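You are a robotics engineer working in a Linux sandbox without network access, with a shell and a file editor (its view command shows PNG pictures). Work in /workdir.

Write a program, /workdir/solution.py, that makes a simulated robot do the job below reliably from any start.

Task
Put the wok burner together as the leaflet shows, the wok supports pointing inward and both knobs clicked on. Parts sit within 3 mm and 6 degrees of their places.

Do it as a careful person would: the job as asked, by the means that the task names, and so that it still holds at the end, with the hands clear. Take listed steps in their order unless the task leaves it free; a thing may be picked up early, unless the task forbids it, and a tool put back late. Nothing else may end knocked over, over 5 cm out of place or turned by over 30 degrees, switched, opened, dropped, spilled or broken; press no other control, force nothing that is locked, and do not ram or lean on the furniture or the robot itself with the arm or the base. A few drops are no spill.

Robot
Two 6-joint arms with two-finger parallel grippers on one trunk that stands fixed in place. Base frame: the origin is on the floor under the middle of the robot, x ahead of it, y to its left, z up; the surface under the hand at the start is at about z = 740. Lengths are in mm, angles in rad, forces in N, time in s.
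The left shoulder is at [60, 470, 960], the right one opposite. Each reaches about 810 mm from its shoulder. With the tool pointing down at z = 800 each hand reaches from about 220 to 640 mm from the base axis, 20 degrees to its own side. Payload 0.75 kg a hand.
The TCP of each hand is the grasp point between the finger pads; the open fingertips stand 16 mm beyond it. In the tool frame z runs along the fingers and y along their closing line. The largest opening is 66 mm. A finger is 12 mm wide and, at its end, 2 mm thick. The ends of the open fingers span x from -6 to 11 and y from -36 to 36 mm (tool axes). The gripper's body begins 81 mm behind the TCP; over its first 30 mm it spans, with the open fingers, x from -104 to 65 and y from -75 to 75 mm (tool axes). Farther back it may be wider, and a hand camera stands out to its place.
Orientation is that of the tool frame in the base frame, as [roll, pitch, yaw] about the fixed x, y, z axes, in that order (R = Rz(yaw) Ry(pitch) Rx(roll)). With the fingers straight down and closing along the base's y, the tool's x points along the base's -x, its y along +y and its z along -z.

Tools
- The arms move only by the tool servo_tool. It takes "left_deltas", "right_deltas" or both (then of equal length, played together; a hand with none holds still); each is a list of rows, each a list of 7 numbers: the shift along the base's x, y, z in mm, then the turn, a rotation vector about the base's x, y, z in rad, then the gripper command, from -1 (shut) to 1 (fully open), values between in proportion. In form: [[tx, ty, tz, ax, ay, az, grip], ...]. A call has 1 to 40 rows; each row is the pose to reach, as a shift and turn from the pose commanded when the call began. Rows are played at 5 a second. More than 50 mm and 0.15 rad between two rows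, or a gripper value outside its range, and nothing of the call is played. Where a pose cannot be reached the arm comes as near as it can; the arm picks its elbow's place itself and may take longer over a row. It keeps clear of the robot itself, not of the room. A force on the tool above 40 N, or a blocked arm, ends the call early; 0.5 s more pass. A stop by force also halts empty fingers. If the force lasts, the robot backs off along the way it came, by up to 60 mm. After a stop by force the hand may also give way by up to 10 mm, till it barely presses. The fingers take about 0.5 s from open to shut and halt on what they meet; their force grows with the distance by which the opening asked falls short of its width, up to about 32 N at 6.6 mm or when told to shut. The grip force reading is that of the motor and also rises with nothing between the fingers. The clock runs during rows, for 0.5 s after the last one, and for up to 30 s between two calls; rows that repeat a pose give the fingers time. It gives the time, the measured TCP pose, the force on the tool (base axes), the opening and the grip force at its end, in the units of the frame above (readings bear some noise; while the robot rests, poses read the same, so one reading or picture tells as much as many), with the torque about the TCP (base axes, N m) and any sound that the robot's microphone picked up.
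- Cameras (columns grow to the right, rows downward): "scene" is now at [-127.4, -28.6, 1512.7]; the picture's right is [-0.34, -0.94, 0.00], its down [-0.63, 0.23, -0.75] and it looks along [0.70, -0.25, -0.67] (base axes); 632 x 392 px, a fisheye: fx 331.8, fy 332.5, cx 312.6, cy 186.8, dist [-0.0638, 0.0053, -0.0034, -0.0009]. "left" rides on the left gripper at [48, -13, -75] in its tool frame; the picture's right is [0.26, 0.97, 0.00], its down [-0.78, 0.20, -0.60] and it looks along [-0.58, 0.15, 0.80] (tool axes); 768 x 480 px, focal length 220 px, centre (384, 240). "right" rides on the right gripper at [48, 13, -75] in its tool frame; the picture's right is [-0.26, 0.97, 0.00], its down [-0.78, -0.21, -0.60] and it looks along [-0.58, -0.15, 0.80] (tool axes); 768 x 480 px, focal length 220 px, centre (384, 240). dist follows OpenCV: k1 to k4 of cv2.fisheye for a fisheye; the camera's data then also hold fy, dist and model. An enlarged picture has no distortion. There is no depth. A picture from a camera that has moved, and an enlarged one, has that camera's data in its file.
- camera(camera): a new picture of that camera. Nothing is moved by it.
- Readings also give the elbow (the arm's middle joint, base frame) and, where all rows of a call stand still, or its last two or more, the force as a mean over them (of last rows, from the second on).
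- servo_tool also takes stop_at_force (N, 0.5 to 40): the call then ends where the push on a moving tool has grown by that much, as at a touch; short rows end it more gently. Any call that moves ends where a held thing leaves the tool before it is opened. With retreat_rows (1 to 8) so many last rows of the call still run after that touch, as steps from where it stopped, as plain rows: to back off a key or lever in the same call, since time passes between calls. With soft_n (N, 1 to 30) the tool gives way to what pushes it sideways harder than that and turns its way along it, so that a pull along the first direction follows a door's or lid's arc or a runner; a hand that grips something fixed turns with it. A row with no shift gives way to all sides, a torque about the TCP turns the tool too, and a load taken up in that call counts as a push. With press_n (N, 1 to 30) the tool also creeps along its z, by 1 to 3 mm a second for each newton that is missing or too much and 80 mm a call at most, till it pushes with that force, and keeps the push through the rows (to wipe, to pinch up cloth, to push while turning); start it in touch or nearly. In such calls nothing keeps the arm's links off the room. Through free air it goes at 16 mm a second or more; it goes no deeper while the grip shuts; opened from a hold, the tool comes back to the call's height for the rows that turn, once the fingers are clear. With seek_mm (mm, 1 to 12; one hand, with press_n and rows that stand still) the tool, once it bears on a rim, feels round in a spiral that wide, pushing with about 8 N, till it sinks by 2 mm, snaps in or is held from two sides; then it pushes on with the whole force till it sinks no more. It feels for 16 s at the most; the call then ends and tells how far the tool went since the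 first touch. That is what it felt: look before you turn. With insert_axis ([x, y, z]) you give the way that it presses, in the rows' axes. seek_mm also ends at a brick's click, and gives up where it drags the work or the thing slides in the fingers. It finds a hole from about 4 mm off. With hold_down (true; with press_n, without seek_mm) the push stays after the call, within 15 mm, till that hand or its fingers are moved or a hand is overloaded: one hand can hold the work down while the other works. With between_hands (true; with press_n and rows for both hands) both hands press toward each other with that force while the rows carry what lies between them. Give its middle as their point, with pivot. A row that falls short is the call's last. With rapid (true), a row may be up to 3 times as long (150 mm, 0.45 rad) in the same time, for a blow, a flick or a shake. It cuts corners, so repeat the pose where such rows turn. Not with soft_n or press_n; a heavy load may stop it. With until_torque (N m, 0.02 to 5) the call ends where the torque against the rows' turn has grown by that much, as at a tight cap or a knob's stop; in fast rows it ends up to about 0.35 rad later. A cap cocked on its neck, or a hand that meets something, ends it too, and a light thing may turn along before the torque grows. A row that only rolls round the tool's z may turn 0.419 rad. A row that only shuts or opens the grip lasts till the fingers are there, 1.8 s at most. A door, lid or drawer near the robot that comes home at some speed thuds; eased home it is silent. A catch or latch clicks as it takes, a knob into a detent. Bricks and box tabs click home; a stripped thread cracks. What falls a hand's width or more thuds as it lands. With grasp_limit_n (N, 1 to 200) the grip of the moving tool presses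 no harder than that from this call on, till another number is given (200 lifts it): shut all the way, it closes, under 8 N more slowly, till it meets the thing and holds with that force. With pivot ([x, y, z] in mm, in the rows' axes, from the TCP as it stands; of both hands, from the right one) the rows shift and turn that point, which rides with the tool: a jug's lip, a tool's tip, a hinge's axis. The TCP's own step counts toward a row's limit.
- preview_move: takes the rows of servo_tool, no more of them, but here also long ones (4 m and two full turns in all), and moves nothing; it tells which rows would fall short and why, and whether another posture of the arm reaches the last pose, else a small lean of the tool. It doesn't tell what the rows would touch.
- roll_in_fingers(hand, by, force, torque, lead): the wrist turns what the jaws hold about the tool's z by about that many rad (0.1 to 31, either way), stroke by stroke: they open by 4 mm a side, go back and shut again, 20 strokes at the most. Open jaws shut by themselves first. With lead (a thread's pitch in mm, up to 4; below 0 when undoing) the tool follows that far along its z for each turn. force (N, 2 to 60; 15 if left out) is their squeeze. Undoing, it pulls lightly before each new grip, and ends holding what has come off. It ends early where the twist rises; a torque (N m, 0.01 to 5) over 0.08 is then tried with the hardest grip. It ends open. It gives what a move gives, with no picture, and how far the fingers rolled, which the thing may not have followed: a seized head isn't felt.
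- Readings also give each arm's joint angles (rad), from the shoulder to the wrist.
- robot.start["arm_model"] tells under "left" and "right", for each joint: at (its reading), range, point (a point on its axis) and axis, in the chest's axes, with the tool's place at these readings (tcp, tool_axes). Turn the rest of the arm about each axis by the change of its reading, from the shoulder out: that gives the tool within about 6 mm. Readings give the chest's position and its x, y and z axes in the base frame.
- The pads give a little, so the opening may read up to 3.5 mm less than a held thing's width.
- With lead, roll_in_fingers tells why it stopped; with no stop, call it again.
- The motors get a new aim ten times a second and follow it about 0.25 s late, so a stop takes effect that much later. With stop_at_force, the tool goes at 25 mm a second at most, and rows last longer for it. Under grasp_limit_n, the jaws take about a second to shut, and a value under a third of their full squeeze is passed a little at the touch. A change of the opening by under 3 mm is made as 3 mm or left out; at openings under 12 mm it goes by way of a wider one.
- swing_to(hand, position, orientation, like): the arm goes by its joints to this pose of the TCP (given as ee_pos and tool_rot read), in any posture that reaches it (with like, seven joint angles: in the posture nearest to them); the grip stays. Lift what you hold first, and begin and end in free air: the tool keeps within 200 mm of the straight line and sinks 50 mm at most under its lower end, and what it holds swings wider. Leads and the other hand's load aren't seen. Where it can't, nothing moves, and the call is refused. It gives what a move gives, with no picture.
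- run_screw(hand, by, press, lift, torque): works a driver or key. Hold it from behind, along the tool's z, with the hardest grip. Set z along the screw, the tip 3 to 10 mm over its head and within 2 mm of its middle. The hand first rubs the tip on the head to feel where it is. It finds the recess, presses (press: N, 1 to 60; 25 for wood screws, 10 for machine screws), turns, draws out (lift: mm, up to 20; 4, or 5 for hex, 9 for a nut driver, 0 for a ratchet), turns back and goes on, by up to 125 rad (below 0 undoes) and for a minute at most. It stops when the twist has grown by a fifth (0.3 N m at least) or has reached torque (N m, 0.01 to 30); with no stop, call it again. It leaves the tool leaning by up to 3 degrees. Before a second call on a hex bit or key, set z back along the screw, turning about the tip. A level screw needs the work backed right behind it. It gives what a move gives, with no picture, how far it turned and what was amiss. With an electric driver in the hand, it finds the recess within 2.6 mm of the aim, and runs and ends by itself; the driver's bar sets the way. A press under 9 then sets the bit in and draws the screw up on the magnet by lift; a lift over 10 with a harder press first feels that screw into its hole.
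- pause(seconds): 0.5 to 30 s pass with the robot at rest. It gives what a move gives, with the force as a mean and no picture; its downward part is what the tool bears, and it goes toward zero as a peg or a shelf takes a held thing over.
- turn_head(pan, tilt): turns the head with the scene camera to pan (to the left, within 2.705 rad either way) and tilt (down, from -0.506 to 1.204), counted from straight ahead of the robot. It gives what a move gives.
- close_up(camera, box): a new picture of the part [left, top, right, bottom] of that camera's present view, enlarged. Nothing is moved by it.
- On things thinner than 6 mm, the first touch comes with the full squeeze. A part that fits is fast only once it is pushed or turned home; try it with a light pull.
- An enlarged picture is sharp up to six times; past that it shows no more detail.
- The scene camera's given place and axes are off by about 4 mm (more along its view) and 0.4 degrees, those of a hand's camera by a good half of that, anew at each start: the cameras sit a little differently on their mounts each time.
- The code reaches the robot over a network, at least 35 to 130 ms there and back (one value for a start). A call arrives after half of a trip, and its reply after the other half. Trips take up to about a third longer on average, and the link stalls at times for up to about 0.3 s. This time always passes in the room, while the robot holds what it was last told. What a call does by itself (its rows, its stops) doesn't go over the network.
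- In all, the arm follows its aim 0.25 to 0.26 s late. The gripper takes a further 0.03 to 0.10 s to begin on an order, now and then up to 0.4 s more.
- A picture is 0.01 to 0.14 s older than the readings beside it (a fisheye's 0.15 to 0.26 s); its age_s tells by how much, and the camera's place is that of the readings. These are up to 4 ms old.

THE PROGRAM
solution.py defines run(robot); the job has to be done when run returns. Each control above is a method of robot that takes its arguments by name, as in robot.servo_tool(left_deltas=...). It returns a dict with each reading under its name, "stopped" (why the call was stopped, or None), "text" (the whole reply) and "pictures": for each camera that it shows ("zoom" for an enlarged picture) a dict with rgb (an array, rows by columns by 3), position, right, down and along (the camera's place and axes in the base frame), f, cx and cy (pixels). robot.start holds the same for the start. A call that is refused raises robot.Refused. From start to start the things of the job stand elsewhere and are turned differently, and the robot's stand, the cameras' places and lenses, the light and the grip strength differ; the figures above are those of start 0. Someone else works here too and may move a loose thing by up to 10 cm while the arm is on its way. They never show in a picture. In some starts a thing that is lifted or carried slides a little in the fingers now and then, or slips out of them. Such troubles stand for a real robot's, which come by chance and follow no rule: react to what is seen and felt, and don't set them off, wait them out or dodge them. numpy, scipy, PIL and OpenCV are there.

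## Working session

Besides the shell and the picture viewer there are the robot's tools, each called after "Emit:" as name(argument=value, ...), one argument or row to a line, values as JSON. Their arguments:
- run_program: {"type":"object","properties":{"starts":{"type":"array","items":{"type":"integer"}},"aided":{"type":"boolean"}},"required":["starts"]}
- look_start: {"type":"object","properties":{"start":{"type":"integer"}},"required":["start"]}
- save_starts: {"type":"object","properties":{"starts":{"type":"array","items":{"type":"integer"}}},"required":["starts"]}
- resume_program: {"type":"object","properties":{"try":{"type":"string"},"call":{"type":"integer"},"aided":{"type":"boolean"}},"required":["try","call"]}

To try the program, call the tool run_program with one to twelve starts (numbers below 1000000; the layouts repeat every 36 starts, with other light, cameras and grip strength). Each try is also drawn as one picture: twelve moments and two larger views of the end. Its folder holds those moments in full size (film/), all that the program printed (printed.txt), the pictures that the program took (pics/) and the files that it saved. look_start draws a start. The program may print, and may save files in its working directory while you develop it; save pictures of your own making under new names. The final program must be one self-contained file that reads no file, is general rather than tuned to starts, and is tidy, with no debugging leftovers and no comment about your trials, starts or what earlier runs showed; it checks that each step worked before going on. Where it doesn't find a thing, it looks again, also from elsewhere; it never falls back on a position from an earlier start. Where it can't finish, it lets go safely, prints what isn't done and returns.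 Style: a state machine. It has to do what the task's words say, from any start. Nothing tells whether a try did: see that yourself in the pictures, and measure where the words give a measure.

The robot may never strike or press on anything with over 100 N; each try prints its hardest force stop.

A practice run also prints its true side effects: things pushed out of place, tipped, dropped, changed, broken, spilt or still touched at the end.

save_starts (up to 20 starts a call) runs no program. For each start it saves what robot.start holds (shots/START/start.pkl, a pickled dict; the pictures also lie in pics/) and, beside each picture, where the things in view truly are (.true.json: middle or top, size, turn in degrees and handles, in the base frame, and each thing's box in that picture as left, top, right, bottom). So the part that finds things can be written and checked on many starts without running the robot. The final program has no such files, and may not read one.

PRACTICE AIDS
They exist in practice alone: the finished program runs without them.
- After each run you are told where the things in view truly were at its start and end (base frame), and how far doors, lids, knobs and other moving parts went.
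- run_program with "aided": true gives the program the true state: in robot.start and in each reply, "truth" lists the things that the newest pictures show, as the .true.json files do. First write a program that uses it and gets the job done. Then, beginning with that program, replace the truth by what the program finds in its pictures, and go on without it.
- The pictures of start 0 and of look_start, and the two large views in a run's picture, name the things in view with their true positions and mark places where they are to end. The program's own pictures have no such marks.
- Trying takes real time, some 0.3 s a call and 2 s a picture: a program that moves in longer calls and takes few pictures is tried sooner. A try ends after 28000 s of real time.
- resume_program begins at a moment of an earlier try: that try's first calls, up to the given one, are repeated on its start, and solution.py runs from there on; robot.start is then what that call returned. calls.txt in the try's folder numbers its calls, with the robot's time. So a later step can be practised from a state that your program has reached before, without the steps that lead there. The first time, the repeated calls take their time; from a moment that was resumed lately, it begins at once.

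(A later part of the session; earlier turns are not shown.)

```bash
cd /workdir && cat src/a_geom.py src/b_shape.py src/c_vision.py
```

```text
import collections
import dataclasses
import functools
import itertools
import math

import cv2
import numpy as np
from scipy.spatial import ConvexHull
from scipy.spatial.transform import Rotation

cv2.setNumThreads(1)

UP = np.array([0.0, 0.0, 1.0])
DEG = math.pi / 180


# ---------------------------------------------------------------- rigid motions

def rot(vector):
    return cv2.Rodrigues(np.asarray(vector, float))[0]


def rotvec(matrix):
    return Rotation.from_matrix(matrix[:3, :3]).as_rotvec()


def pose(place=(0, 0, 0), turn=None):
    T = np.eye(4)
    T[:3, 3] = place
    if turn is not None:
        T[:3, :3] = turn
    return T


def upright(x, y, z, yaw=0.0):
    return pose((x, y, z), rot(UP * yaw))


def inv(T):
    return pose(-T[:3, :3].T @ T[:3, 3], T[:3, :3].T)


def apply(T, points):
    return np.asarray(points, float) @ T[:3, :3].T + T[:3, 3]


def shifted(T, shift):
    T = T.copy()
    T[..., :3, 3] += shift
    return T


def twist(pivot, shift, turn):
    """The motion that turns about the pivot and then shifts."""
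    R = rot(turn)
    return pose(pivot - R @ pivot + shift, R)


def norm(v):
    return float(np.linalg.norm(v))


def unit(v):
    v = np.asarray(v, float)
    return v / np.maximum(np.linalg.norm(v, axis=-1, keepdims=True), 1e-12)


def wrap(angle, period=2 * math.pi):
    return (angle + period / 2) % period - period / 2


def yaw_of(T):
    return math.atan2(T[1, 0] - T[0, 1], T[0, 0] + T[1, 1])


def angle_between(a, b):
    return math.atan2(norm(np.cross(a, b)), float(np.dot(a, b)))


def turn_onto(a, b):
    """The shortest rotation vector that takes direction a onto b."""
    return unit(np.cross(a, b)) * angle_between(a, b)


# ---------------------------------------------------------------- shapes

BLUE, BRASS, RED, BLACK, STEEL, WHITE, GREY = range(7)


class Shape:
    """A rigid body made of convex blocks and of bodies turned about upright axes."""

    def __init__(self, step=2.0, faint=False):
        self.step = step
        self.faint = faint                 # coloured like the table, so known by its edges alone
        self.edges = np.zeros((0, 13))     # point, tangent, the two face normals, paint
        self.cones = np.zeros((0, 7))      # x, y, r0, z0, r1, z1, paint
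        self.planes = []                   # the faces of each block
        self.extent = 0.0                  # how far it reaches from its origin

    def _add_edges(self, points, tangents, first, second, paint):
        columns = [np.broadcast_to(c, points.shape) for c in (points, tangents, first, second)]
        self.edges = np.vstack([self.edges, np.c_[np.hstack(columns), np.full(len(points), paint)]])

    def block(self, corners, paint, drawn=True):
        corners = np.asarray(corners, float)
        hull = ConvexHull(corners)
        self.extent = max(self.extent, *np.linalg.norm(corners, axis=1))
        self.planes.append(np.unique(hull.equations.round(5), axis=0))
        for i, neighbours in enumerate(hull.neighbors if drawn else ()):
            for k, j in enumerate(neighbours):
                first, second = hull.equations[[i, j], :3]
                if j > i and first @ second < 0.999:
                    a, b = corners[np.delete(hull.simplices[i], k)]
                    count = int(norm(b - a) / self.step)
                    along = (np.arange(count)[:, None] + 0.5) / max(count, 1)
                    self._add_edges(a + along * (b - a), unit(b - a), first, second, paint)
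        return self

    def box(self, xs, ys, zs, paint, at=np.eye(4), bevel=0.0, drawn=True):
        corners = np.array(list(itertools.product(xs, ys, zs)), float)
        if bevel:
            inward = np.sign(corners.mean(0) - corners) * bevel
            corners = np.vstack([corners + inward * (1 - axis) for axis in np.eye(3)])
        return self.block(apply(at, corners), paint, drawn)

    def turned(self, profile, paint, x=0.0, y=0.0):
        """The profile lists (radius, height) upward along the outside."""
        profile = np.array(profile, float)
        self.extent = max(self.extent, *np.linalg.norm(profile, axis=1) + math.hypot(x, y))
        run = unit(np.diff(profile, axis=0))
        normals = np.c_[run[:, 1], -run[:, 0]]
        for a, b in zip(profile, profile[1:]):
            self.cones = np.vstack([self.cones, [x, y, *a, *b, paint]])
        closed = np.allclose(profile[0], profile[-1])
        for i in range(0 if closed else 1, len(profile) - 1):
            radius, z = profile[i]
            count = int(np.clip(2 * math.pi * radius / self.step, 20, 180))
            angles = np.arange(count) * 2 * math.pi / count
            out = np.c_[np.cos(angles), np.sin(angles), np.zeros(count)]
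            faces = [out * n[0] + UP * n[1] for n in (normals[i - 1], normals[i])]
            self._add_edges(out * radius + [x, y, z], np.cross(UP, out), *faces, paint)
        return self

    def outline(self, eye):
        """Points on the contours as seen from the eye, before any hiding.

        Gives points, tangents, outward directions, paints and which are silhouettes."""
        e = self.edges
        sight = unit(eye - e[:, :3])
        first, second = (sight * e[:, 6:9]).sum(1), (sight * e[:, 9:12]).sum(1)
        sharp = (e[:, 6:9] * e[:, 9:12]).sum(1) < 0.8
        rim = first * second < 0
        keep = rim | (sharp & (np.minimum(first, second) > 0.1))
        rows = [np.c_[e[keep, :6], e[keep, 6:9] + e[keep, 9:12], e[keep, 12], rim[keep]]]
        for x, y, r0, z0, r1, z1, paint in self.cones:
            length = math.hypot(r1 - r0, z1 - z0)
            count = int(length / self.step)
            far = math.hypot(eye[0] - x, eye[1] - y)
            if z1 <= z0 or count == 0 or far < 1e-6:
                continue
            cosine = (r0 + (r1 - r0) * (eye[2] - z0) / (z1 - z0)) / far
            if abs(cosine) >= 1:
                continue
            along = (np.arange(count)[:, None] + 0.5) / count
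            for side in (-1, 1):
                angle = math.atan2(eye[1] - y, eye[0] - x) + side * math.acos(cosine)
                out = np.array([math.cos(angle), math.sin(angle), 0.0])
                a, b = out * r0 + [x, y, z0], out * r1 + [x, y, z1]
                rest = np.r_[(b - a) / length, out, paint, 1]
                rows.append(np.c_[a + along * (b - a), np.tile(rest, (count, 1))])
        rows = np.vstack(rows)
        return rows[:, :3], rows[:, 3:6], rows[:, 6:9], rows[:, 9].astype(int), rows[:, 10] > 0

    def first_hit(self, eye, points):
        """How far each ray from the eye gets, as a share of the way to its point."""
        ray = points - eye
        hit = np.full(len(points), np.inf)
        with np.errstate(divide="ignore", invalid="ignore"):
            for planes in self.planes:
                rate = ray @ planes[:, :3].T
                share = -(planes[:, :3] @ eye + planes[:, 3]) / rate
                enter = np.where(rate < 0, share, 0).max(1)
                leave = np.where(rate >= 0, share, np.inf).min(1)
                hit = np.where((enter < leave) & (enter > 0), np.minimum(hit, enter), hit)
            if len(self.cones):
                x, y, r0, z0, r1, z1, _ = self.cones.T
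                dx, dy, dz = ray.T[:, :, None]
                ex, ey = eye[0] - x, eye[1] - y
                flat = z0 == z1
                slope = np.where(flat, 0, (r1 - r0) / (z1 - z0))
                at_eye = r0 + slope * (eye[2] - z0)
                a = dx * dx + dy * dy - (slope * dz) ** 2
                b = dx * ex + dy * ey - slope * dz * at_eye
                root = np.sqrt(b * b - a * (ex * ex + ey * ey - at_eye ** 2))
                for share in ((-b - root) / a, (-b + root) / a):
                    z = eye[2] + share * dz
                    ok = ~flat & (share > 0) & ((z - z0) * (z - z1) <= 0)
                    hit = np.minimum(hit, np.where(ok, share, np.inf).min(1))
                share = (z0 - eye[2]) / dz
                radius = np.hypot(ex + share * dx, ey + share * dy)
                ok = flat & (share > 0) & ((radius - r0) * (radius - r1) <= 0)
                hit = np.minimum(hit, np.where(ok, share, np.inf).min(1))
        return hit


# ---------------------------------------------------------------- pictures

def ramp(x, low, high):
    return np.clip((x - low) / (high - low), 0, 1)


def likeness(rgb, paint):
    """How much each colour, taken relative to the table's, looks like the paint (0 to 1)."""
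    r, g, b = np.moveaxis(np.log(rgb + 0.04), -1, 0)
    light = (r + g + b) / 3
    cold, ruddy = b - (r + g) / 2, r - g
    plain = ramp(np.abs(cold - 0.15), 0.55, 0.35) * ramp(np.abs(ruddy + 0.04), 0.35, 0.2)
    if paint == BLUE:
        return ramp(b - r, 0.18, 0.38) * ramp(light, -0.2, -0.45)
    if paint == BRASS:
        return ramp(-cold, 0.2, 0.5) * ramp(ruddy, 0.6, 0.45)
    if paint == RED:
        return ramp(ruddy, 0.12, 0.3) * ramp(g - b, 0.5, 0.3)
    if paint == BLACK:
        return ramp(light, -0.85, -1.25) * ramp(np.abs(cold - 0.1), 0.65, 0.4) * ramp(ruddy, 0.45, 0.3)
    if paint == WHITE:
        return plain * ramp(light, -1.0, -0.6)
    return plain * ramp(light, -1.7, -1.2)


class View:
    """One picture, with its camera's pose as the robot reads it."""

    def __init__(self, picture, white):
        self.image = picture["rgb"].astype(np.float32) / np.asarray(white, np.float32)
        axes = np.array([picture["right"], picture["down"], picture["along"]], float).T
        self.pose = pose(picture["position"], Rotation.from_matrix(axes).as_matrix())
        self.f = picture["f"]
        self.centre = np.array([picture["cx"], picture["cy"]]) - 0.5
        self.dist = picture.get("dist") if picture.get("model") == "fisheye" else None
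        self.size = np.array(self.image.shape[1::-1])
        self.blurred, self.maps = {}, {}
        self.clear = np.ones(self.image.shape[:2], np.float32)

    @property
    def eye(self):
        return self.pose[:3, 3]

    def project(self, points):
        q = (np.asarray(points, float) - self.eye) @ self.pose[:3, :3]
        flat = q[..., :2] / np.maximum(q[..., 2:], 1.0)
        if self.dist is not None:
            radius = np.linalg.norm(flat, axis=-1, keepdims=True) + 1e-9
            angle = np.arctan(radius)
            flat *= angle / radius * np.polyval([*self.dist[::-1], 1], angle ** 2)
        return flat * self.f + self.centre

    def rays(self, pixels):
        flat = (np.asarray(pixels, float) - self.centre) / self.f
        return np.concatenate([flat, np.ones_like(flat[..., :1])], -1) @ self.pose[:3, :3].T

    def on_plane(self, pixels, z):
        rays = self.rays(pixels)
        return self.eye + rays * (z - self.eye[2]) / rays[..., 2:]

    def shows(self, pixels, margin=0):
        return ((pixels >= margin) & (pixels <= self.size - 1 - margin)).all(-1)

    def sample(self, pixels, blur=0.7):
        if blur not in self.blurred:
            self.blurred[blur] = cv2.GaussianBlur(self.image, (0, 0), blur)
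        grid = np.ascontiguousarray(pixels, np.float32)
        return cv2.remap(self.blurred[blur], grid, None, cv2.INTER_LINEAR, borderMode=cv2.BORDER_REPLICATE)

    def screen(self, bodies):
        """Notes which pixels the bodies cover."""
        width, height = self.size // 4
        pixels = np.stack(np.meshgrid(np.arange(width), np.arange(height)), -1).reshape(-1, 2) * 4 + 1.5
        rays = unit(self.rays(pixels))
        clear = np.ones(len(pixels), np.float32)
        for shape, T in bodies:
            near = np.linalg.norm(np.cross(rays, T[:3, 3] - self.eye), axis=1) < shape.extent
            clear[near] *= shape.first_hit(apply(inv(T), self.eye), apply(inv(T), self.eye + 2000 * rays[near])) > 1
        self.clear *= cv2.resize(cv2.erode(clear.reshape(height, width), None), tuple(map(int, self.size)))

    def map(self, paint, blur):
        """The likeness to a paint or, with none, the strength of edges by twice their direction."""
        blur = 2 ** (round(2 * math.log2(max(blur, 0.7))) / 2)
        if (paint, blur) not in self.maps:
            if paint is None:
                logs = np.log(cv2.GaussianBlur(self.image, (0, 0), max(0.8, blur / 3)) + 0.1)
                slope = (cv2.Sobel(logs, -1, 1, 0) + 1j * cv2.Sobel(logs, -1, 0, 1)) / 8 * max(1.2, blur / 3)
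                doubled = (slope ** 2).mean(2)
                doubled = doubled / (np.abs(doubled) + 0.015 ** 2)
                plane = np.dstack([doubled.real, doubled.imag])
            else:
                plane = likeness(cv2.GaussianBlur(self.image, (0, 0), 0.7), paint)
            self.maps[paint, blur] = cv2.GaussianBlur(plane.astype(np.float32), (0, 0), blur)
        return self.maps[paint, blur]


def lookup(plane, pixels):
    """Values at a table of pixels; nought outside the picture."""
    return cv2.remap(plane, np.ascontiguousarray(pixels, np.float32), None, cv2.INTER_LINEAR)


class Contour:
    """The visible contour points of some bodies in one view, and the picture's edges near them."""

    def __init__(self, view, bodies, screens=(), creases=False):
        eye = view.eye
        pieces = []
        for shape, T in bodies:
            points, tangents, outward, paints, rims = shape.outline(apply(inv(T), eye))
            pieces.append((apply(T, points), tangents @ T[:3, :3].T, outward @ T[:3, :3].T, paints, rims))
        points, tangents, outward, paints, rims = map(np.concatenate, zip(*pieces))
        normals = np.cross(tangents, unit(points - eye))
        keep = (np.linalg.norm(normals, axis=1) > 0.2) & view.shows(view.project(points), 3)
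        keep &= ((points - eye) @ view.pose[:3, 2] > 15) & (rims | creases)
        normals = unit(normals) * np.sign((normals * outward).sum(1) + 1e-9)[:, None]
        points, normals, paints, rims, outward = (a[keep] for a in (points, normals, paints, rims, outward))
        probes = points + 0.25 * np.where(rims[:, None], normals, unit(outward))
        keep = np.ones(len(points), bool)
        for number, (shape, T) in enumerate((*screens, *bodies)):
            back = inv(T)
            hits = shape.first_hit(apply(back, eye), apply(back, probes[keep]))
            if number >= len(screens) and not shape.faint:
                rims[keep] &= np.isinf(hits)
            keep[keep] = hits > 1
        self.view = view
        self.points, self.normals, self.paints, self.rims = (a[keep] for a in (points, normals, paints, rims))
        self.pixels = view.project(self.points)
        plane = self.normals @ view.pose[:3, :2]
        self.across = unit(plane)
        self.gain = view.f / np.linalg.norm(plane, axis=1) / ((self.points - eye) @ view.pose[:3, 2])

    def search(self, reach, count=3):
        """Looks across the contour for edges, up to reach pixels away; keeps the likeliest."""
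        if not len(self.points):
            self.offsets = self.merits = np.zeros((0, count))
            return self
        stride = 1 if reach <= 14 else 2 if reach <= 32 else 4
        steps = np.arange(-int(reach / stride) - 4, int(reach / stride) + 5) * stride
        grid = self.pixels[:, None] + steps[None, :, None] * self.across[:, None]
        side = self.across[:, None, ::-1] * [1.5 * stride, -1.5 * stride]
        line = sum(self.view.sample(grid + k * side, 0.7 * stride) for k in (-1, 0, 1)) / 3
        slope = np.linalg.norm(line[:, 2:] - line[:, :-2], axis=2)
        level = np.linalg.norm(line[:, 1:-1], axis=2) + 0.25
        before, here, after = slope[:, 1:-3], slope[:, 2:-2], slope[:, 3:-1]
        merit = ramp(here / level[:, 2:-2], 0.015, 0.09) * ((here >= before) & (here > after))
        for paint in np.unique(self.paints):
            rows = self.paints == paint
            like = likeness(line[rows], paint)
            outside = np.minimum(like[:, 6:], like[:, 5:-1])
            if paint == BLACK:
                like = likeness(0.65 * line[rows], paint)      # it may have a sheen
            inside = np.maximum(like[:, :-6], like[:, 1:-5])
            if paint in (BLUE, BRASS, RED, BLACK):
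                fits = np.where(self.rims[rows, None], inside * (1 - 0.8 * outside), 0.6 * inside * outside)
            else:
                fits = 0.2 + 0.8 * inside if paint == STEEL else inside
            merit[rows] *= fits
        merit *= self.view.shows(grid[:, 3:-3], 2)
        places = steps[3:-3] + stride * 0.5 * (before - after) / np.minimum(before - 2 * here + after, -1e-6)
        best = np.argsort(-merit * (1 - 0.3 * np.abs(steps[3:-3]) / reach), axis=1)[:, :count]
        self.offsets = np.take_along_axis(places, best, 1)
        self.merits = np.take_along_axis(merit, best, 1)
        return self

    def jacobian(self, pivot):
        """Pixels across the contour for a shift of the bodies and a turn about the pivot."""
        return np.c_[self.normals, np.cross(self.points - pivot, self.normals)] * self.gain[:, None]


def agreement(offsets, merits, expected, width):
    """For each contour point the edge that agrees best with the expected offset, and its weight."""
    weights = merits / (1 + ((offsets - expected[:, None]) / width) ** 2) ** 2
    best = weights.argmax(1)[:, None]
    return np.take_along_axis(offsets, best, 1)[:, 0], np.take_along_axis(weights, best, 1)[:, 0]



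def scan(view, shape, poses, span, step):
    """Slides each pose level by up to span; gives the one that fits the picture best, and its score."""
    marks = np.arange(-int(span / step), int(span / step) + 1) * step
    shifts = np.array([(x, y, 0.0) for x in marks for y in marks if math.hypot(x, y) <= span + step / 2])
    best, top = poses[0], 0.0
    for T in poses:
        contour = Contour(view, [(shape, T)], creases=shape.faint)
        rows = np.flatnonzero(contour.paints != STEEL)
        rows = rows[::len(rows) // 150 + 1]
        if len(rows) < 12:
            continue
        points, across, paint = contour.points[rows], contour.across[rows], contour.paints[rows[0]]
        blur = 0.45 * step * float(np.median(contour.gain))
        pixels = view.project(points + shifts[:, None])
        weights = lookup(view.clear, pixels)
        if shape.faint:
            doubled = np.c_[across[:, 0] ** 2 - across[:, 1] ** 2, 2 * across[:, 0] * across[:, 1]]
            merits = (lookup(view.map(None, blur), pixels) * doubled).sum(2)
        else:
            plane, aside = view.map(paint, blur), across * (1 + 1.6 * blur)
            merits = lookup(plane, pixels - aside) * (1 - lookup(plane, pixels + aside))
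        scores = (merits * weights).sum(1) / np.maximum(weights.sum(1), 0.6 * len(rows))
        if scores.max() > top:
            best, top = shifted(T, shifts[scores.argmax()]), float(scores.max())
    return best, top


Match = collections.namedtuple("Match", "motion information quality count")


def fit(view, bodies, pivot, covariance, reaches, screens=(), motion=np.eye(4)):
    """Moves the bodies until their contours lie on the picture's edges.

    The covariance is that of their shift and their turn about the pivot; each reach (mm) is one round's."""
    prior = np.linalg.inv(covariance)
    faint, step = bodies[0][0].faint, bodies[0][0].step
    for reach in reaches:
        contour = Contour(view, [(shape, motion @ T) for shape, T in bodies], screens, faint or reach < 1.3)
        if len(contour.points) < 8:
            return Match(motion, np.zeros((6, 6)), 0.0, 0)
        gain = float(np.median(contour.gain))
        contour.search(max(reach * gain, 3))
        centre = apply(motion, pivot)
        J, gone, x = contour.jacobian(centre), np.r_[centre - pivot, rotvec(motion)], np.zeros(6)
        for width in np.maximum(np.geomspace(0.7, 0.2, 6) * reach * gain, 0.8):
            offsets, weights = agreement(contour.offsets, contour.merits, J @ x, width)
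            weights = weights * step / 5 / (0.4 * width ** 2 + (0.05 * gain) ** 2)
            information = J.T @ (J * weights[:, None])
            x = np.linalg.solve(information + prior, J.T @ (weights * offsets) - prior @ gone)
        motion = twist(centre, x[:3], x[3:]) @ motion
    judged = contour.rims | faint
    weights = agreement(contour.offsets, contour.merits, J @ x, max(0.7 * gain, 1.5))[1]
    return Match(motion, information, float(weights[judged].sum() / max(judged.sum(), 1)), int(judged.sum()))


def search(view, bodies, pivot, covariance, starts, screens=(), keep=4):
    """Fits roughly from each of the starting motions and finely from the likeliest; gives the best match."""
    def fit_from(start, reaches):
        match = fit(view, [(shape, start @ T) for shape, T in bodies], apply(start, pivot), covariance, reaches, screens)
        return match._replace(motion=match.motion @ start)

    rough = sorted((fit_from(start, (3.5,)) for start in starts), key=lambda match: -match.quality)
    return max((fit_from(match.motion, (2.5, 1.2, 0.8)) for match in rough[:keep]), key=lambda match: match.quality)


def spread(level, height, tilt, yaw):
    """A covariance for a shift (mm) and a turn (degrees)."""
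    return np.diag(np.array([level, level, height, tilt * DEG, tilt * DEG, yaw * DEG]) ** 2)
```

```bash
cd /workdir && cat src/d_parts.py src/e_arm.py
```

```text
# ---------------------------------------------------------------- the parts (mm, z up from their feet)

POST, PEG_FOOT, RAIL_TOP = 90.0, 71.5, 25.0
STEM_X, STEM_Y, KNOB_FOOT = -124.0, 34.0, 33.5
PIN_CIRCLE, PIN_FOOT = 46.0, 38.9


def frame_shape():
    s = Shape(3.0)
    for k in range(4):
        side = upright(0, 0, 0, k * math.pi / 2)
        corner = side @ upright(POST, POST, 0, math.pi / 4)
        s.box((-10.75, 10.75), (-10.75, 10.75), (1.2, 71.3), BLUE, corner, bevel=1.0)
        s.box((-5.95, 5.95), (-5.95, 5.95), (70, 90), BLUE, corner)
        s.box((84.1, 95.9), (-88, 88), (14, 24.8), BLUE, side)
        s.box((87.5, 93.5), (-6, 6), (24, 34), BLUE, side, drawn=False)
    s.box((-112, 88), (-6.5, 6.5), (13.9, 24.3), BLUE)
    s.box((-6.2, 6.2), (-88, 88), (13.9, 24.3), BLUE)
    s.turned([(8.9, 24), (8.9, 55.3), (6.9, 57.3), (0, 57.3)], BRASS)
    s.box((-137.8, -110.3), (-54.8, 54.8), (0, 31.3), BRASS, bevel=1.8)
    for y in (-STEM_Y, STEM_Y):
        s.turned([(3.5, 31), (3.5, 46.2), (2.5, 47.2), (0, 47.2)], STEEL, STEM_X, y)
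    return s


def finger_shape(gap, grown=0.0):
    s = Shape(2.0)
    g = grown
    for side in (-1, 1):
        def at(rows):
            return [(x, side * (gap / 2 + y), z) for x, y, z in rows]
        tip = [(x, y, 16 + g) for x in (-0.8 - g, 8.6 + g) for y in (0, 0.4 + g)]
        neck = [(x, y, -45) for x in (-13.5 - g, 21.7 + g) for y in (0, 24 + g)]
        bulge = [(21 + (10 + g) * math.cos(a), y, -54 + (10 + g) * math.sin(a))
                 for a in np.arange(8) * math.pi / 4 for y in (0, 24)]
        s.block(at(tip + neck), BLACK)
        s.block(at(bulge + [(-16, 0, -45), (-18, 0, -60), (-18, 24, -60)]), BLACK, drawn=False)
        s.block(at(itertools.product((-16, 24), (0, 26), (-58, -85))), BLACK, drawn=False)
    return s



def cap_shape(radius):
    return Shape(1.5).turned([(0, 0), (radius - 0.1, 0), (radius - 0.1, 17.8), (radius + 2, 17.8), (radius + 2, 23.4),
                              (radius + 0.5, 24.9), (0, 24.9)], BRASS)


def knob_shape(paint):
    return Shape(1.5).turned([(0, 0), (15.7, 0), (15.7, 20.1), (13.8, 22), (0, 22)], paint)


def support_shape():
    """The arm points along -x."""
    s = Shape(1.5).turned([(0, 0), (15, 0), (15, 32.5), (13.5, 34), (0, 34)], BLACK)
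    corners = (-12, 20.2), (-12, 33.9), (-64, 27.6), (-64, 21.2)
    return s.block([(x, y, z) for y in (-4.25, 4.25) for x, z in corners], BLACK)


def head_shape():
    s = Shape(2.0).turned([(0, 0), (16, 0), (16, 38), (0, 38)], BLACK)
    s.turned([(8, 38), (8, 53.4), (6.5, 54.9), (0, 54.9)], STEEL)
    for k in range(6):
        spoke = upright(0, 0, 0, k * math.pi / 3)
        x, y, _ = apply(spoke, (PIN_CIRCLE, 0, 0))
        s.box((10, 40), (-5.6, 5.6), (27.7, 37.6), BLACK, spoke)
        s.turned([(0, 28.8), (11, 28.8), (11, 38), (0, 38)], BLACK, x, y)
        s.turned([(6, 38), (6, 53.4), (4.5, 54.9), (0, 54.9)], STEEL, x, y)
    return s


def pan_shape():
    return Shape(3.0, True).turned([(9.7, 0), (72, 0), (78, 18), (74.9, 18), (69, 2.9), (9.7, 2.9), (9.7, 0)], WHITE)


def ring_shape():
    return Shape(3.0, True).turned([(84.5, 0), (87, 0), (87, 60), (84.5, 60), (84.5, 0)], GREY)


def leaflet_shape():
    """An A3 board that leans back, seen from the middle of its foot."""
    s = Shape(8.0, True).box((0, 4), (-210, 210), (0, 297), WHITE, pose(turn=rot((0, 23 * DEG, 0))))
    return s.box((20, 130), (-200, 200), (0, 40), WHITE, drawn=False)


def surroundings_shape():
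    """What to keep clear of round the worktop, seen from the frame: the wall, the side table and its load."""
    s = Shape().box((460, 520), (-700, 700), (0, 600), WHITE, drawn=False)
    s.box((10, 460), (-800, -538), (0, 128), WHITE, drawn=False)
    return s.box((110, 460), (-800, -620), (0, 350), WHITE, drawn=False)


def platform_shape():
    """The robot's own platform and the feet of its arms, seen from the base axis at the worktop's height."""
    s = Shape().box((0, 183), (-700, 700), (0, 101), BLACK, drawn=False)
    for y in (-470, 470):
        s.turned([(85, 0), (85, 145), (63, 145), (63, 185), (48, 185), (48, 290), (0, 290)], BLACK, 60, y)
    return s


@dataclasses.dataclass(eq=False)
class Kind:
    name: str
    shape: Shape
    count: int = 1
    height: float = 0.0
    radius: float = 0.0       # of the circle that it takes up on the table
    turns: int = 0            # how often it looks the same in a full turn; 0 if round
    entry: float = 0.0        # how high above its seat it meets what takes it
    weight: float = 0.0       # N
    width: float = 0.0        # between the fingers
    holds: tuple = ()         # ways to grip it: at what height, and how far beyond the TCP
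    wall: float = 0.0         # the radius of the wall that is gripped, if it is not taken across its middle
    slant: float = 0.0        # of that wall
    tumbles: tuple = ()       # how it may come to lie after a fall: degrees about x, then about y
    axes: tuple = (0, 180)    # the headings (degrees) at which it is then gripped

    def yaws(self, step):
        period = 2 * math.pi / self.turns if self.turns else step
        return np.arange(round(period / step)) * step

    def heights(self, T):
        """Its lowest and its highest point at a pose."""
        z = apply(T, self.shape.edges[:, :3])[:, 2]
        return z.min(), z.max()

    def rests(self):
        """The poses in which it can lie on a level surface, with its middle over the origin. The first is upright."""
        turns = Rotation.from_euler("xy", [(0, 0), *self.tumbles], degrees=True).as_matrix()
        poses = [pose(turn=R) @ pose(-UP * self.height / 2) for R in turns]
        return [shifted(T, -UP * self.heights(T)[0]) for T in poses]


FRAME = Kind("frame", frame_shape(), height=90, radius=145, turns=1)
LEAFLET = Kind("leaflet", leaflet_shape(), height=275, radius=250, turns=1)
SURROUNDINGS = Kind("surroundings", surroundings_shape(), radius=800)
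PLATFORM = Kind("platform", platform_shape(), radius=800)
PAN = Kind("drip pan", pan_shape(), 1, 18, 78, 0, 32.3, 1.0, 3, ((13, 9.5),), wall=74.5, slant=21 * DEG)
HEAD = Kind("burner head", head_shape(), 1, 55, 57, 6, 29.3, 1.8, 16, ((49, 9),), tumbles=((39.6, 0),), axes=(90, 270))
LARGE_CAP = Kind("large cap", cap_shape(15), 1, 25, 17, 0, 16, 0.5, 34, ((20, 4), (21, 11)), tumbles=((0, 83), (0, 180)))
SMALL_CAP = Kind("small cap", cap_shape(11), 6, 25, 13, 0, 16, 0.3, 26, ((20, 4), (21, 11)), tumbles=((0, 83), (0, 180)))
RING = Kind("wind ring", ring_shape(), 1, 60, 87, 0, 10, 1.5, 2.5, ((49, 4),), wall=85.7)
SUPPORT = Kind("wok support", support_shape(), 4, 34, 65, 1, 18, 0.7, 30, ((24, 4), (28, 11)),
               tumbles=((0, -23), (90, -10), (-90, -10), (180, 0)), axes=(0, 180, 80, 100, 260, 280))
RED_KNOB, BLACK_KNOB = (Kind(name, knob_shape(paint), 1, 22, 16, 0, 14, 0.1, 31, ((12, 7.5), (16, 11)), tumbles=((0, 90), (0, 180)))
                        for name, paint in (("red knob", RED), ("black knob", BLACK)))
CAPS, KNOBS = (LARGE_CAP, SMALL_CAP), (RED_KNOB, BLACK_KNOB)
STEPS = (PAN, HEAD, LARGE_CAP, SMALL_CAP, RING, SUPPORT, RED_KNOB, BLACK_KNOB)    # in the leaflet's order


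class Thing:
    def __init__(self, kind, T):
        self.kind, self.pose = kind, T
        self.seat = None                  # the number of its seat, once it is in place
        self.drawn = None, None           # its heights as last drawn into a relief

    @property
    def middle(self):
        return apply(self.pose, UP * self.kind.height / 2)

    @property
    def stands(self):
        return self.pose[2, 2] > 0.98

    @property
    def body(self):
        return self.kind.shape, self.pose

    def bounds(self, margin):
        """Points round it, to aim a camera by."""
        radius, angles = self.kind.radius + margin, np.arange(8) * math.pi / 4
        return apply(self.pose, [(radius * math.cos(a), radius * math.sin(a), z)
                                 for a in angles for z in (-margin / 2, self.kind.height + margin / 2)])


# ---------------------------------------------------------------- the arms

SIDES = ("left", "right")

# How far a joint trails its command (rad): by its own weight, by friction, and by friction under that weight.
SAG = np.array([0, 19.5, 7.0, 0, 0, 0]) * 1e-3
FRICTION = np.array([3.0, 8.0, 6.5, 2.5, 4.5, 3.0]) * 1e-3
DRAG = np.array([0, 10.0, 1.5, 0, 0, 0]) * 1e-3
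STIFFNESS = np.array([40, 120, 250, 15, 37, 8]) * 1e3            # N mm per rad
LEEWAY = np.array([150, 35, 100, 150, 120, 150]) * 1e-3          # rad to keep from the joints' limits
MISREADING = np.array([15, 15, 18, 40, 35, 45]) * 1e-3           # rad by which the joints may be read wrong


def spin(angle, axis):
    """Rotation matrices about x, y or z (axis 0, 1 or 2) for an array of angles."""
    i, j = (axis + 1) % 3, (axis + 2) % 3
    R = np.zeros(np.shape(angle) + (3, 3))
    R[..., axis, axis] = 1
    R[..., i, i] = R[..., j, j] = np.cos(angle)
    R[..., j, i] = np.sin(angle)
    R[..., i, j] = -R[..., j, i]
    return R


def tool_turn(heading, lean, slant=0.0):
    """Fingers down, leaning toward the heading; the camera looks that way from behind them."""
    return spin(heading, 2) @ spin(slant, 0) @ spin(math.pi - np.asarray(lean), 1)


class Chain:
    """An arm's geometry. Joints: waist, shoulder, elbow, forearm roll, wrist bend, tool roll."""

    def __init__(self, start, side):
        model = start["arm_model"][side]
        points = np.array(model["point"]) + start["chest position"]
        upper = points[3] - points[1]
        self.shoulder = points[1]
        self.upper, self.fore = norm(upper), norm(points[5] - points[3])
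        self.hand = norm(np.array(model["tcp"]) + start["chest position"] - points[5])
        self.crook = angle_between(upper, UP) - model["at"][1]
        self.limits = np.array(model["range"])[[0, 1, 3, 4, 5, 6]]

    def _links(self, q):
        waist = spin(q[0], 2)
        elbow = self.shoulder + waist @ spin(q[1] + self.crook, 1)[:, 2] * self.upper
        fore = waist @ spin(q[1] + q[2], 1)
        wrist = elbow + fore[:, 2] * self.fore
        rolled = fore @ spin(q[3], 2)
        R = rolled @ spin(q[4], 1) @ spin(q[5], 2)
        axes = np.array([UP, waist[:, 1], waist[:, 1], fore[:, 2], rolled[:, 1], R[:, 2]])
        pivots = np.array([self.shoulder, self.shoulder, elbow, wrist, wrist, wrist])
        return pose(wrist + R[:, 2] * self.hand, R), axes, pivots

    def forward(self, q):
        return self._links(q)[0]

    def jacobian(self, q, point):
        """The shift of a point that rides with the tool, and its turn, for each joint."""
        _, axes, pivots = self._links(q)
        return np.vstack([np.cross(axes, point - pivots).T, axes.T])

    def load(self, q):
        """The share of the arm's own weight that bears on each joint."""
        _, shoulder, elbow, roll, bend, _ = np.moveaxis(q, -1, 0)
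        fore = np.sin(shoulder + elbow) * (1 + 0.25 * np.cos(bend)) + 0.25 * np.cos(shoulder + elbow) * np.sin(bend) * np.cos(roll)
        return np.multiply.outer(np.sin(shoulder + self.crook), [0, 1, 0, 0, 0, 0]) + np.multiply.outer(fore, [0, 0.6, 1, 0, 0, 0])

    def inverse(self, T):
        """Joints for one pose or many, and the millimetres of reach that are left."""
        R = T[..., :3, :3]
        x, y, z = np.moveaxis(T[..., :3, 3] - R[..., 2] * self.hand - self.shoulder, -1, 0)
        wanted = np.sqrt(x * x + y * y + z * z)
        far = np.clip(wanted, 40, self.upper + self.fore - 2)
        rise = np.arctan2(np.hypot(x, y), z)
        upper = rise - np.arccos((far ** 2 + self.upper ** 2 - self.fore ** 2) / (2 * far * self.upper))
        fore = rise + np.arccos((far ** 2 + self.fore ** 2 - self.upper ** 2) / (2 * far * self.fore))
        waist, shoulder = np.arctan2(y, x), upper - self.crook
        W = np.swapaxes(spin(waist, 2) @ spin(fore, 1), -1, -2) @ R
        q = [waist, shoulder, fore - shoulder, np.arctan2(W[..., 1, 2], W[..., 0, 2]),
             np.arccos(np.clip(W[..., 2, 2], -1, 1)), np.arctan2(W[..., 2, 1], -W[..., 2, 0])]
        return np.stack(q, -1), self.upper + self.fore - wanted


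class Blocked(Exception):
    """A move ended early, or far from its aim."""


class Arm:
    """Moves one arm by its joints, leading each by its lag, and keeps track of how its readings err."""

    def __init__(self, robot, side):
        self.robot, self.side = robot, side
        self.chain = Chain(robot.start, side)
        self.note(robot.start)
        self.command = self.joints
        self.opening = 66.0                           # as commanded
        self.way = np.zeros(6)                        # the sense in which each joint moved last
        self.burden = 0.0, np.zeros(3)                # the weight that it bears, and where (tool axes)
        self.trim = np.zeros(6)                       # lag beyond the usual, with this burden
        self.errors = np.zeros(6)                     # true minus read joint angles
        self.doubt = np.diag(MISREADING ** 2)         # their covariance
        self.shunned = []                             # postures in which it was blocked
        self.heard = ""
        self.home = pose((260, self.chain.shoulder[1] * 1.02, 1040), tool_turn(0, 10 * DEG))
        self.parked = False

    def note(self, reply):
        turn = Rotation.from_euler("xyz", reply[self.side + "_tool_rot"]).as_matrix()
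        self.read = pose(reply[self.side + "_ee_pos"], turn)
        self.gap = reply[self.side + "_finger_gap"]
        self.force = np.array(reply[self.side + "_force"])
        self.flipped = reply[self.side + "_joint angles"][5] < 0

    @property
    def joints(self):
        return self.chain.inverse(self.read)[0]

    @property
    def tool(self):
        """Where the tool is believed to be."""
        return self.chain.forward(self.joints + self.errors)

    def solve(self, T):
        return self.chain.inverse(T)[0] - self.errors

    def strain(self, T):
        """A cost that grows near the end of the reach, a joint's limit or a straight wrist."""
        q, spare = self.chain.inverse(T)
        q -= self.errors
        room = (np.minimum(q - self.chain.limits[:, 0], self.chain.limits[:, 1] - q) / LEEWAY).min(-1)
        bend = q[..., 4]
        cost = (3 * ramp(spare, 45, 10) ** 2 + 3 * ramp(bend, 0.65, 0.25) ** 2 + 3 * ramp(room, 3.3, 1) ** 2
                + 0.25 * q[..., 3] ** 2 + 0.12 * q[..., 5] ** 2)
        for posture in self.shunned:
            cost = cost + 5 * (np.abs(q - posture).max(-1) < 0.2)
        return np.where((spare > 5) & (bend > 0.25) & (room > 1) & (np.abs(q[..., 3]) < 1.9), cost, np.inf)

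    def overload(self, T, weight):
        """A cost that grows as the shoulder nears the most that it can lift."""
        reach = np.linalg.norm(T[..., :2, 3] - self.chain.shoulder[:2], axis=-1)
        return 12 * ramp(self.chain.load(self.chain.inverse(T)[0])[..., 1] + weight * reach / 3000, 1.70, 1.92) ** 2

    def bear(self, weight, point=np.zeros(3)):
        self.burden, self.trim = (weight, point), np.zeros(6)

    def lag(self, q, way):
        load, (weight, point) = self.chain.load(q), self.burden
        droop = self.chain.jacobian(q, apply(self.chain.forward(q), point))[2] * weight / STIFFNESS
        return way * (FRICTION + DRAG * np.abs(load)) - SAG * load + droop + self.trim

    def swing(self, T):
        """Swings through free air to a pose as read, after which the commanded pose is known."""
        angles = Rotation.from_matrix(T[:3, :3]).as_euler("xyz")
        q = self.chain.inverse(T)[0]
        self.note(self.robot.swing_to(hand=self.side, position=T[:3, 3].tolist(), orientation=angles.tolist(),
                                      like=np.insert(q, 2, 0).tolist()))
        self.command, self.way = q, np.zeros(6)

    def swing_home(self):
        self.swing(self.home)
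        self.parked = True

    def retreat(self):
        """Rises clear of whatever has stopped it. Short of its aim it knows its command only roughly, till it swings."""
        self.shunned.append(self.joints)
        grip = float(np.clip(self.opening / 33 - 1, -1, 1))
        self.note(self.robot.servo_tool(**{self.side + "_deltas": [[0, 0, 8 * k, 0, 0, 0, grip] for k in range(1, 9)]}))
        try:
            self.swing(shifted(self.read, UP * 20) if not self.flipped else self.home)
        except self.robot.Refused:
            self.swing(self.home)

    def rows_between(self, a, b):
        """Joint positions after a, up to b, no farther apart than two rows may be."""
        A, B = self.chain.forward(a), self.chain.forward(b)
        if norm(B[:3, 3] - A[:3, 3]) < 48 and norm(rotvec(B @ inv(A))) < 0.145:
            return [b]
        return self.rows_between(a, (a + b) / 2) + self.rows_between((a + b) / 2, b)

    def play(self, commands):
        """Plays joint commands, one a row."""
        grip = float(np.clip(self.opening / 33 - 1, -1, 1))
        path = [q for a, b in zip([self.command, *commands], commands) for q in self.rows_between(a, b)]
        self.parked = False
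        while path:
            origin, rows = self.chain.forward(self.command), []
            while path and len(rows) < 40 and (not rows or norm(rows[-1][3:6]) < 2.4):
                self.command = path.pop(0)
                T = self.chain.forward(self.command)
                rows.append([*(T[:3, 3] - origin[:3, 3]).tolist(), *rotvec(T @ inv(origin)).tolist(), grip])
            reply = self.robot.servo_tool(**{self.side + "_deltas": rows})
            self.note(reply)
            trace_reply(self, reply)  # dev
            self.heard += reply["text"]
            if "commanded pose is now the measured one" in reply["text"]:
                self.command, self.way = self.joints, np.zeros(6)
            if reply["stopped"] or "out of reach" in reply["text"]:
                raise Blocked(reply["stopped"] or "out of reach")

    def track(self, aims):
        """Leads the joints through the aims, and tells by how much they fell short of the last."""
        start = reached = self.joints
        command, commands = self.command, []
        for aim in aims:
            moving = np.abs(aim - reached) > 0.0005
            self.way = np.where(moving, np.sign(aim - reached), self.way)
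            reached = np.where(moving, aim, reached)
            command = np.where(reached != start, reached + self.lag(reached, self.way), command)
            commands.append(command)
        self.play(commands)
        log_move(self, start, reached, len(aims))  # dev
        return reached - self.joints

    def follow(self, corners, speed=40.0):
        """Goes through the given joint positions at about speed millimetres a row, easing off and in."""
        corners = [self.joints, *corners]
        dense = [corners[0]]
        for a, b in zip(corners, corners[1:]):
            count = int(np.abs(b - a).max() / 0.03) + 1
            dense += [a + (b - a) * (k + 1) / count for k in range(count)]
        poses = [self.chain.forward(q) for q in dense]
        steps = [max(norm(B[:3, 3] - A[:3, 3]), 330 * norm(rotvec(B @ inv(A))), 130 * np.abs(b - a).max())
                 for A, B, a, b in zip(poses, poses[1:], dense, dense[1:])]
        length = np.cumsum([0, *steps])
        for count in itertools.count(1):
            paces = np.minimum(1, 0.3 * np.minimum(np.arange(count, 0, -1), np.arange(1, count + 1)))
            if paces.sum() * speed >= length[-1]:
                break
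        marks = np.cumsum(paces) / paces.sum() * length[-1]
        self.track(np.array([np.interp(marks, length, column) for column in np.array(dense).T]).T)
        if norm(self.read[:3, 3] - poses[-1][:3, 3]) > 20 or self.flipped:
            raise Blocked("fell short")

    def line(self, start, end):
        """Joint positions along a straight move of the tool. Where the wrist would straighten, it stays as it is."""
        turn, shift = rotvec(end @ inv(start)), end[:3, 3] - start[:3, 3]
        count = int(max(norm(shift) / 8, norm(turn) / 0.04)) + 1
        path, stiff = [self.solve(start)], False
        for share in (np.arange(count) + 1) / count:
            q = self.solve(twist(start[:3, 3], shift * share, turn * share) @ start)
            stiff = stiff or q[4] < min(0.2, path[-1][4])
            path.append(np.clip(np.r_[q[:3], path[-1][3:]] if stiff else q, *(self.chain.limits + [0.02, -0.02]).T))
        return path

    def glide(self, goal, speed=10.0):
        self.follow(self.line(self.tool, goal), speed)

    def nudge(self, goal, pace=2.0, free=False):
        """A short, slow move. One through free air also shows how much the joints lag."""
        start, aim = self.joints, self.solve(goal)
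        count = int(norm(goal[:3, 3] - self.tool[:3, 3]) / pace) + 1
        short = self.track([start + (aim - start) * (k + 1) / count for k in range(count)])
        if free:
            self.trim = self.trim + 0.3 * np.clip(short, -0.012, 0.012)

    def push(self, force, point, rows=4):
        """Adds a force (N, base axes) at a point to what the tool exerts."""
        step = self.chain.jacobian(self.joints + self.errors, point)[:3].T @ force / STIFFNESS
        self.play([self.command + step * (k + 1) / rows for k in range(rows)])

    def fingers(self, opening, rows=3):
        self.opening = opening
        self.play([self.command] * rows)
```

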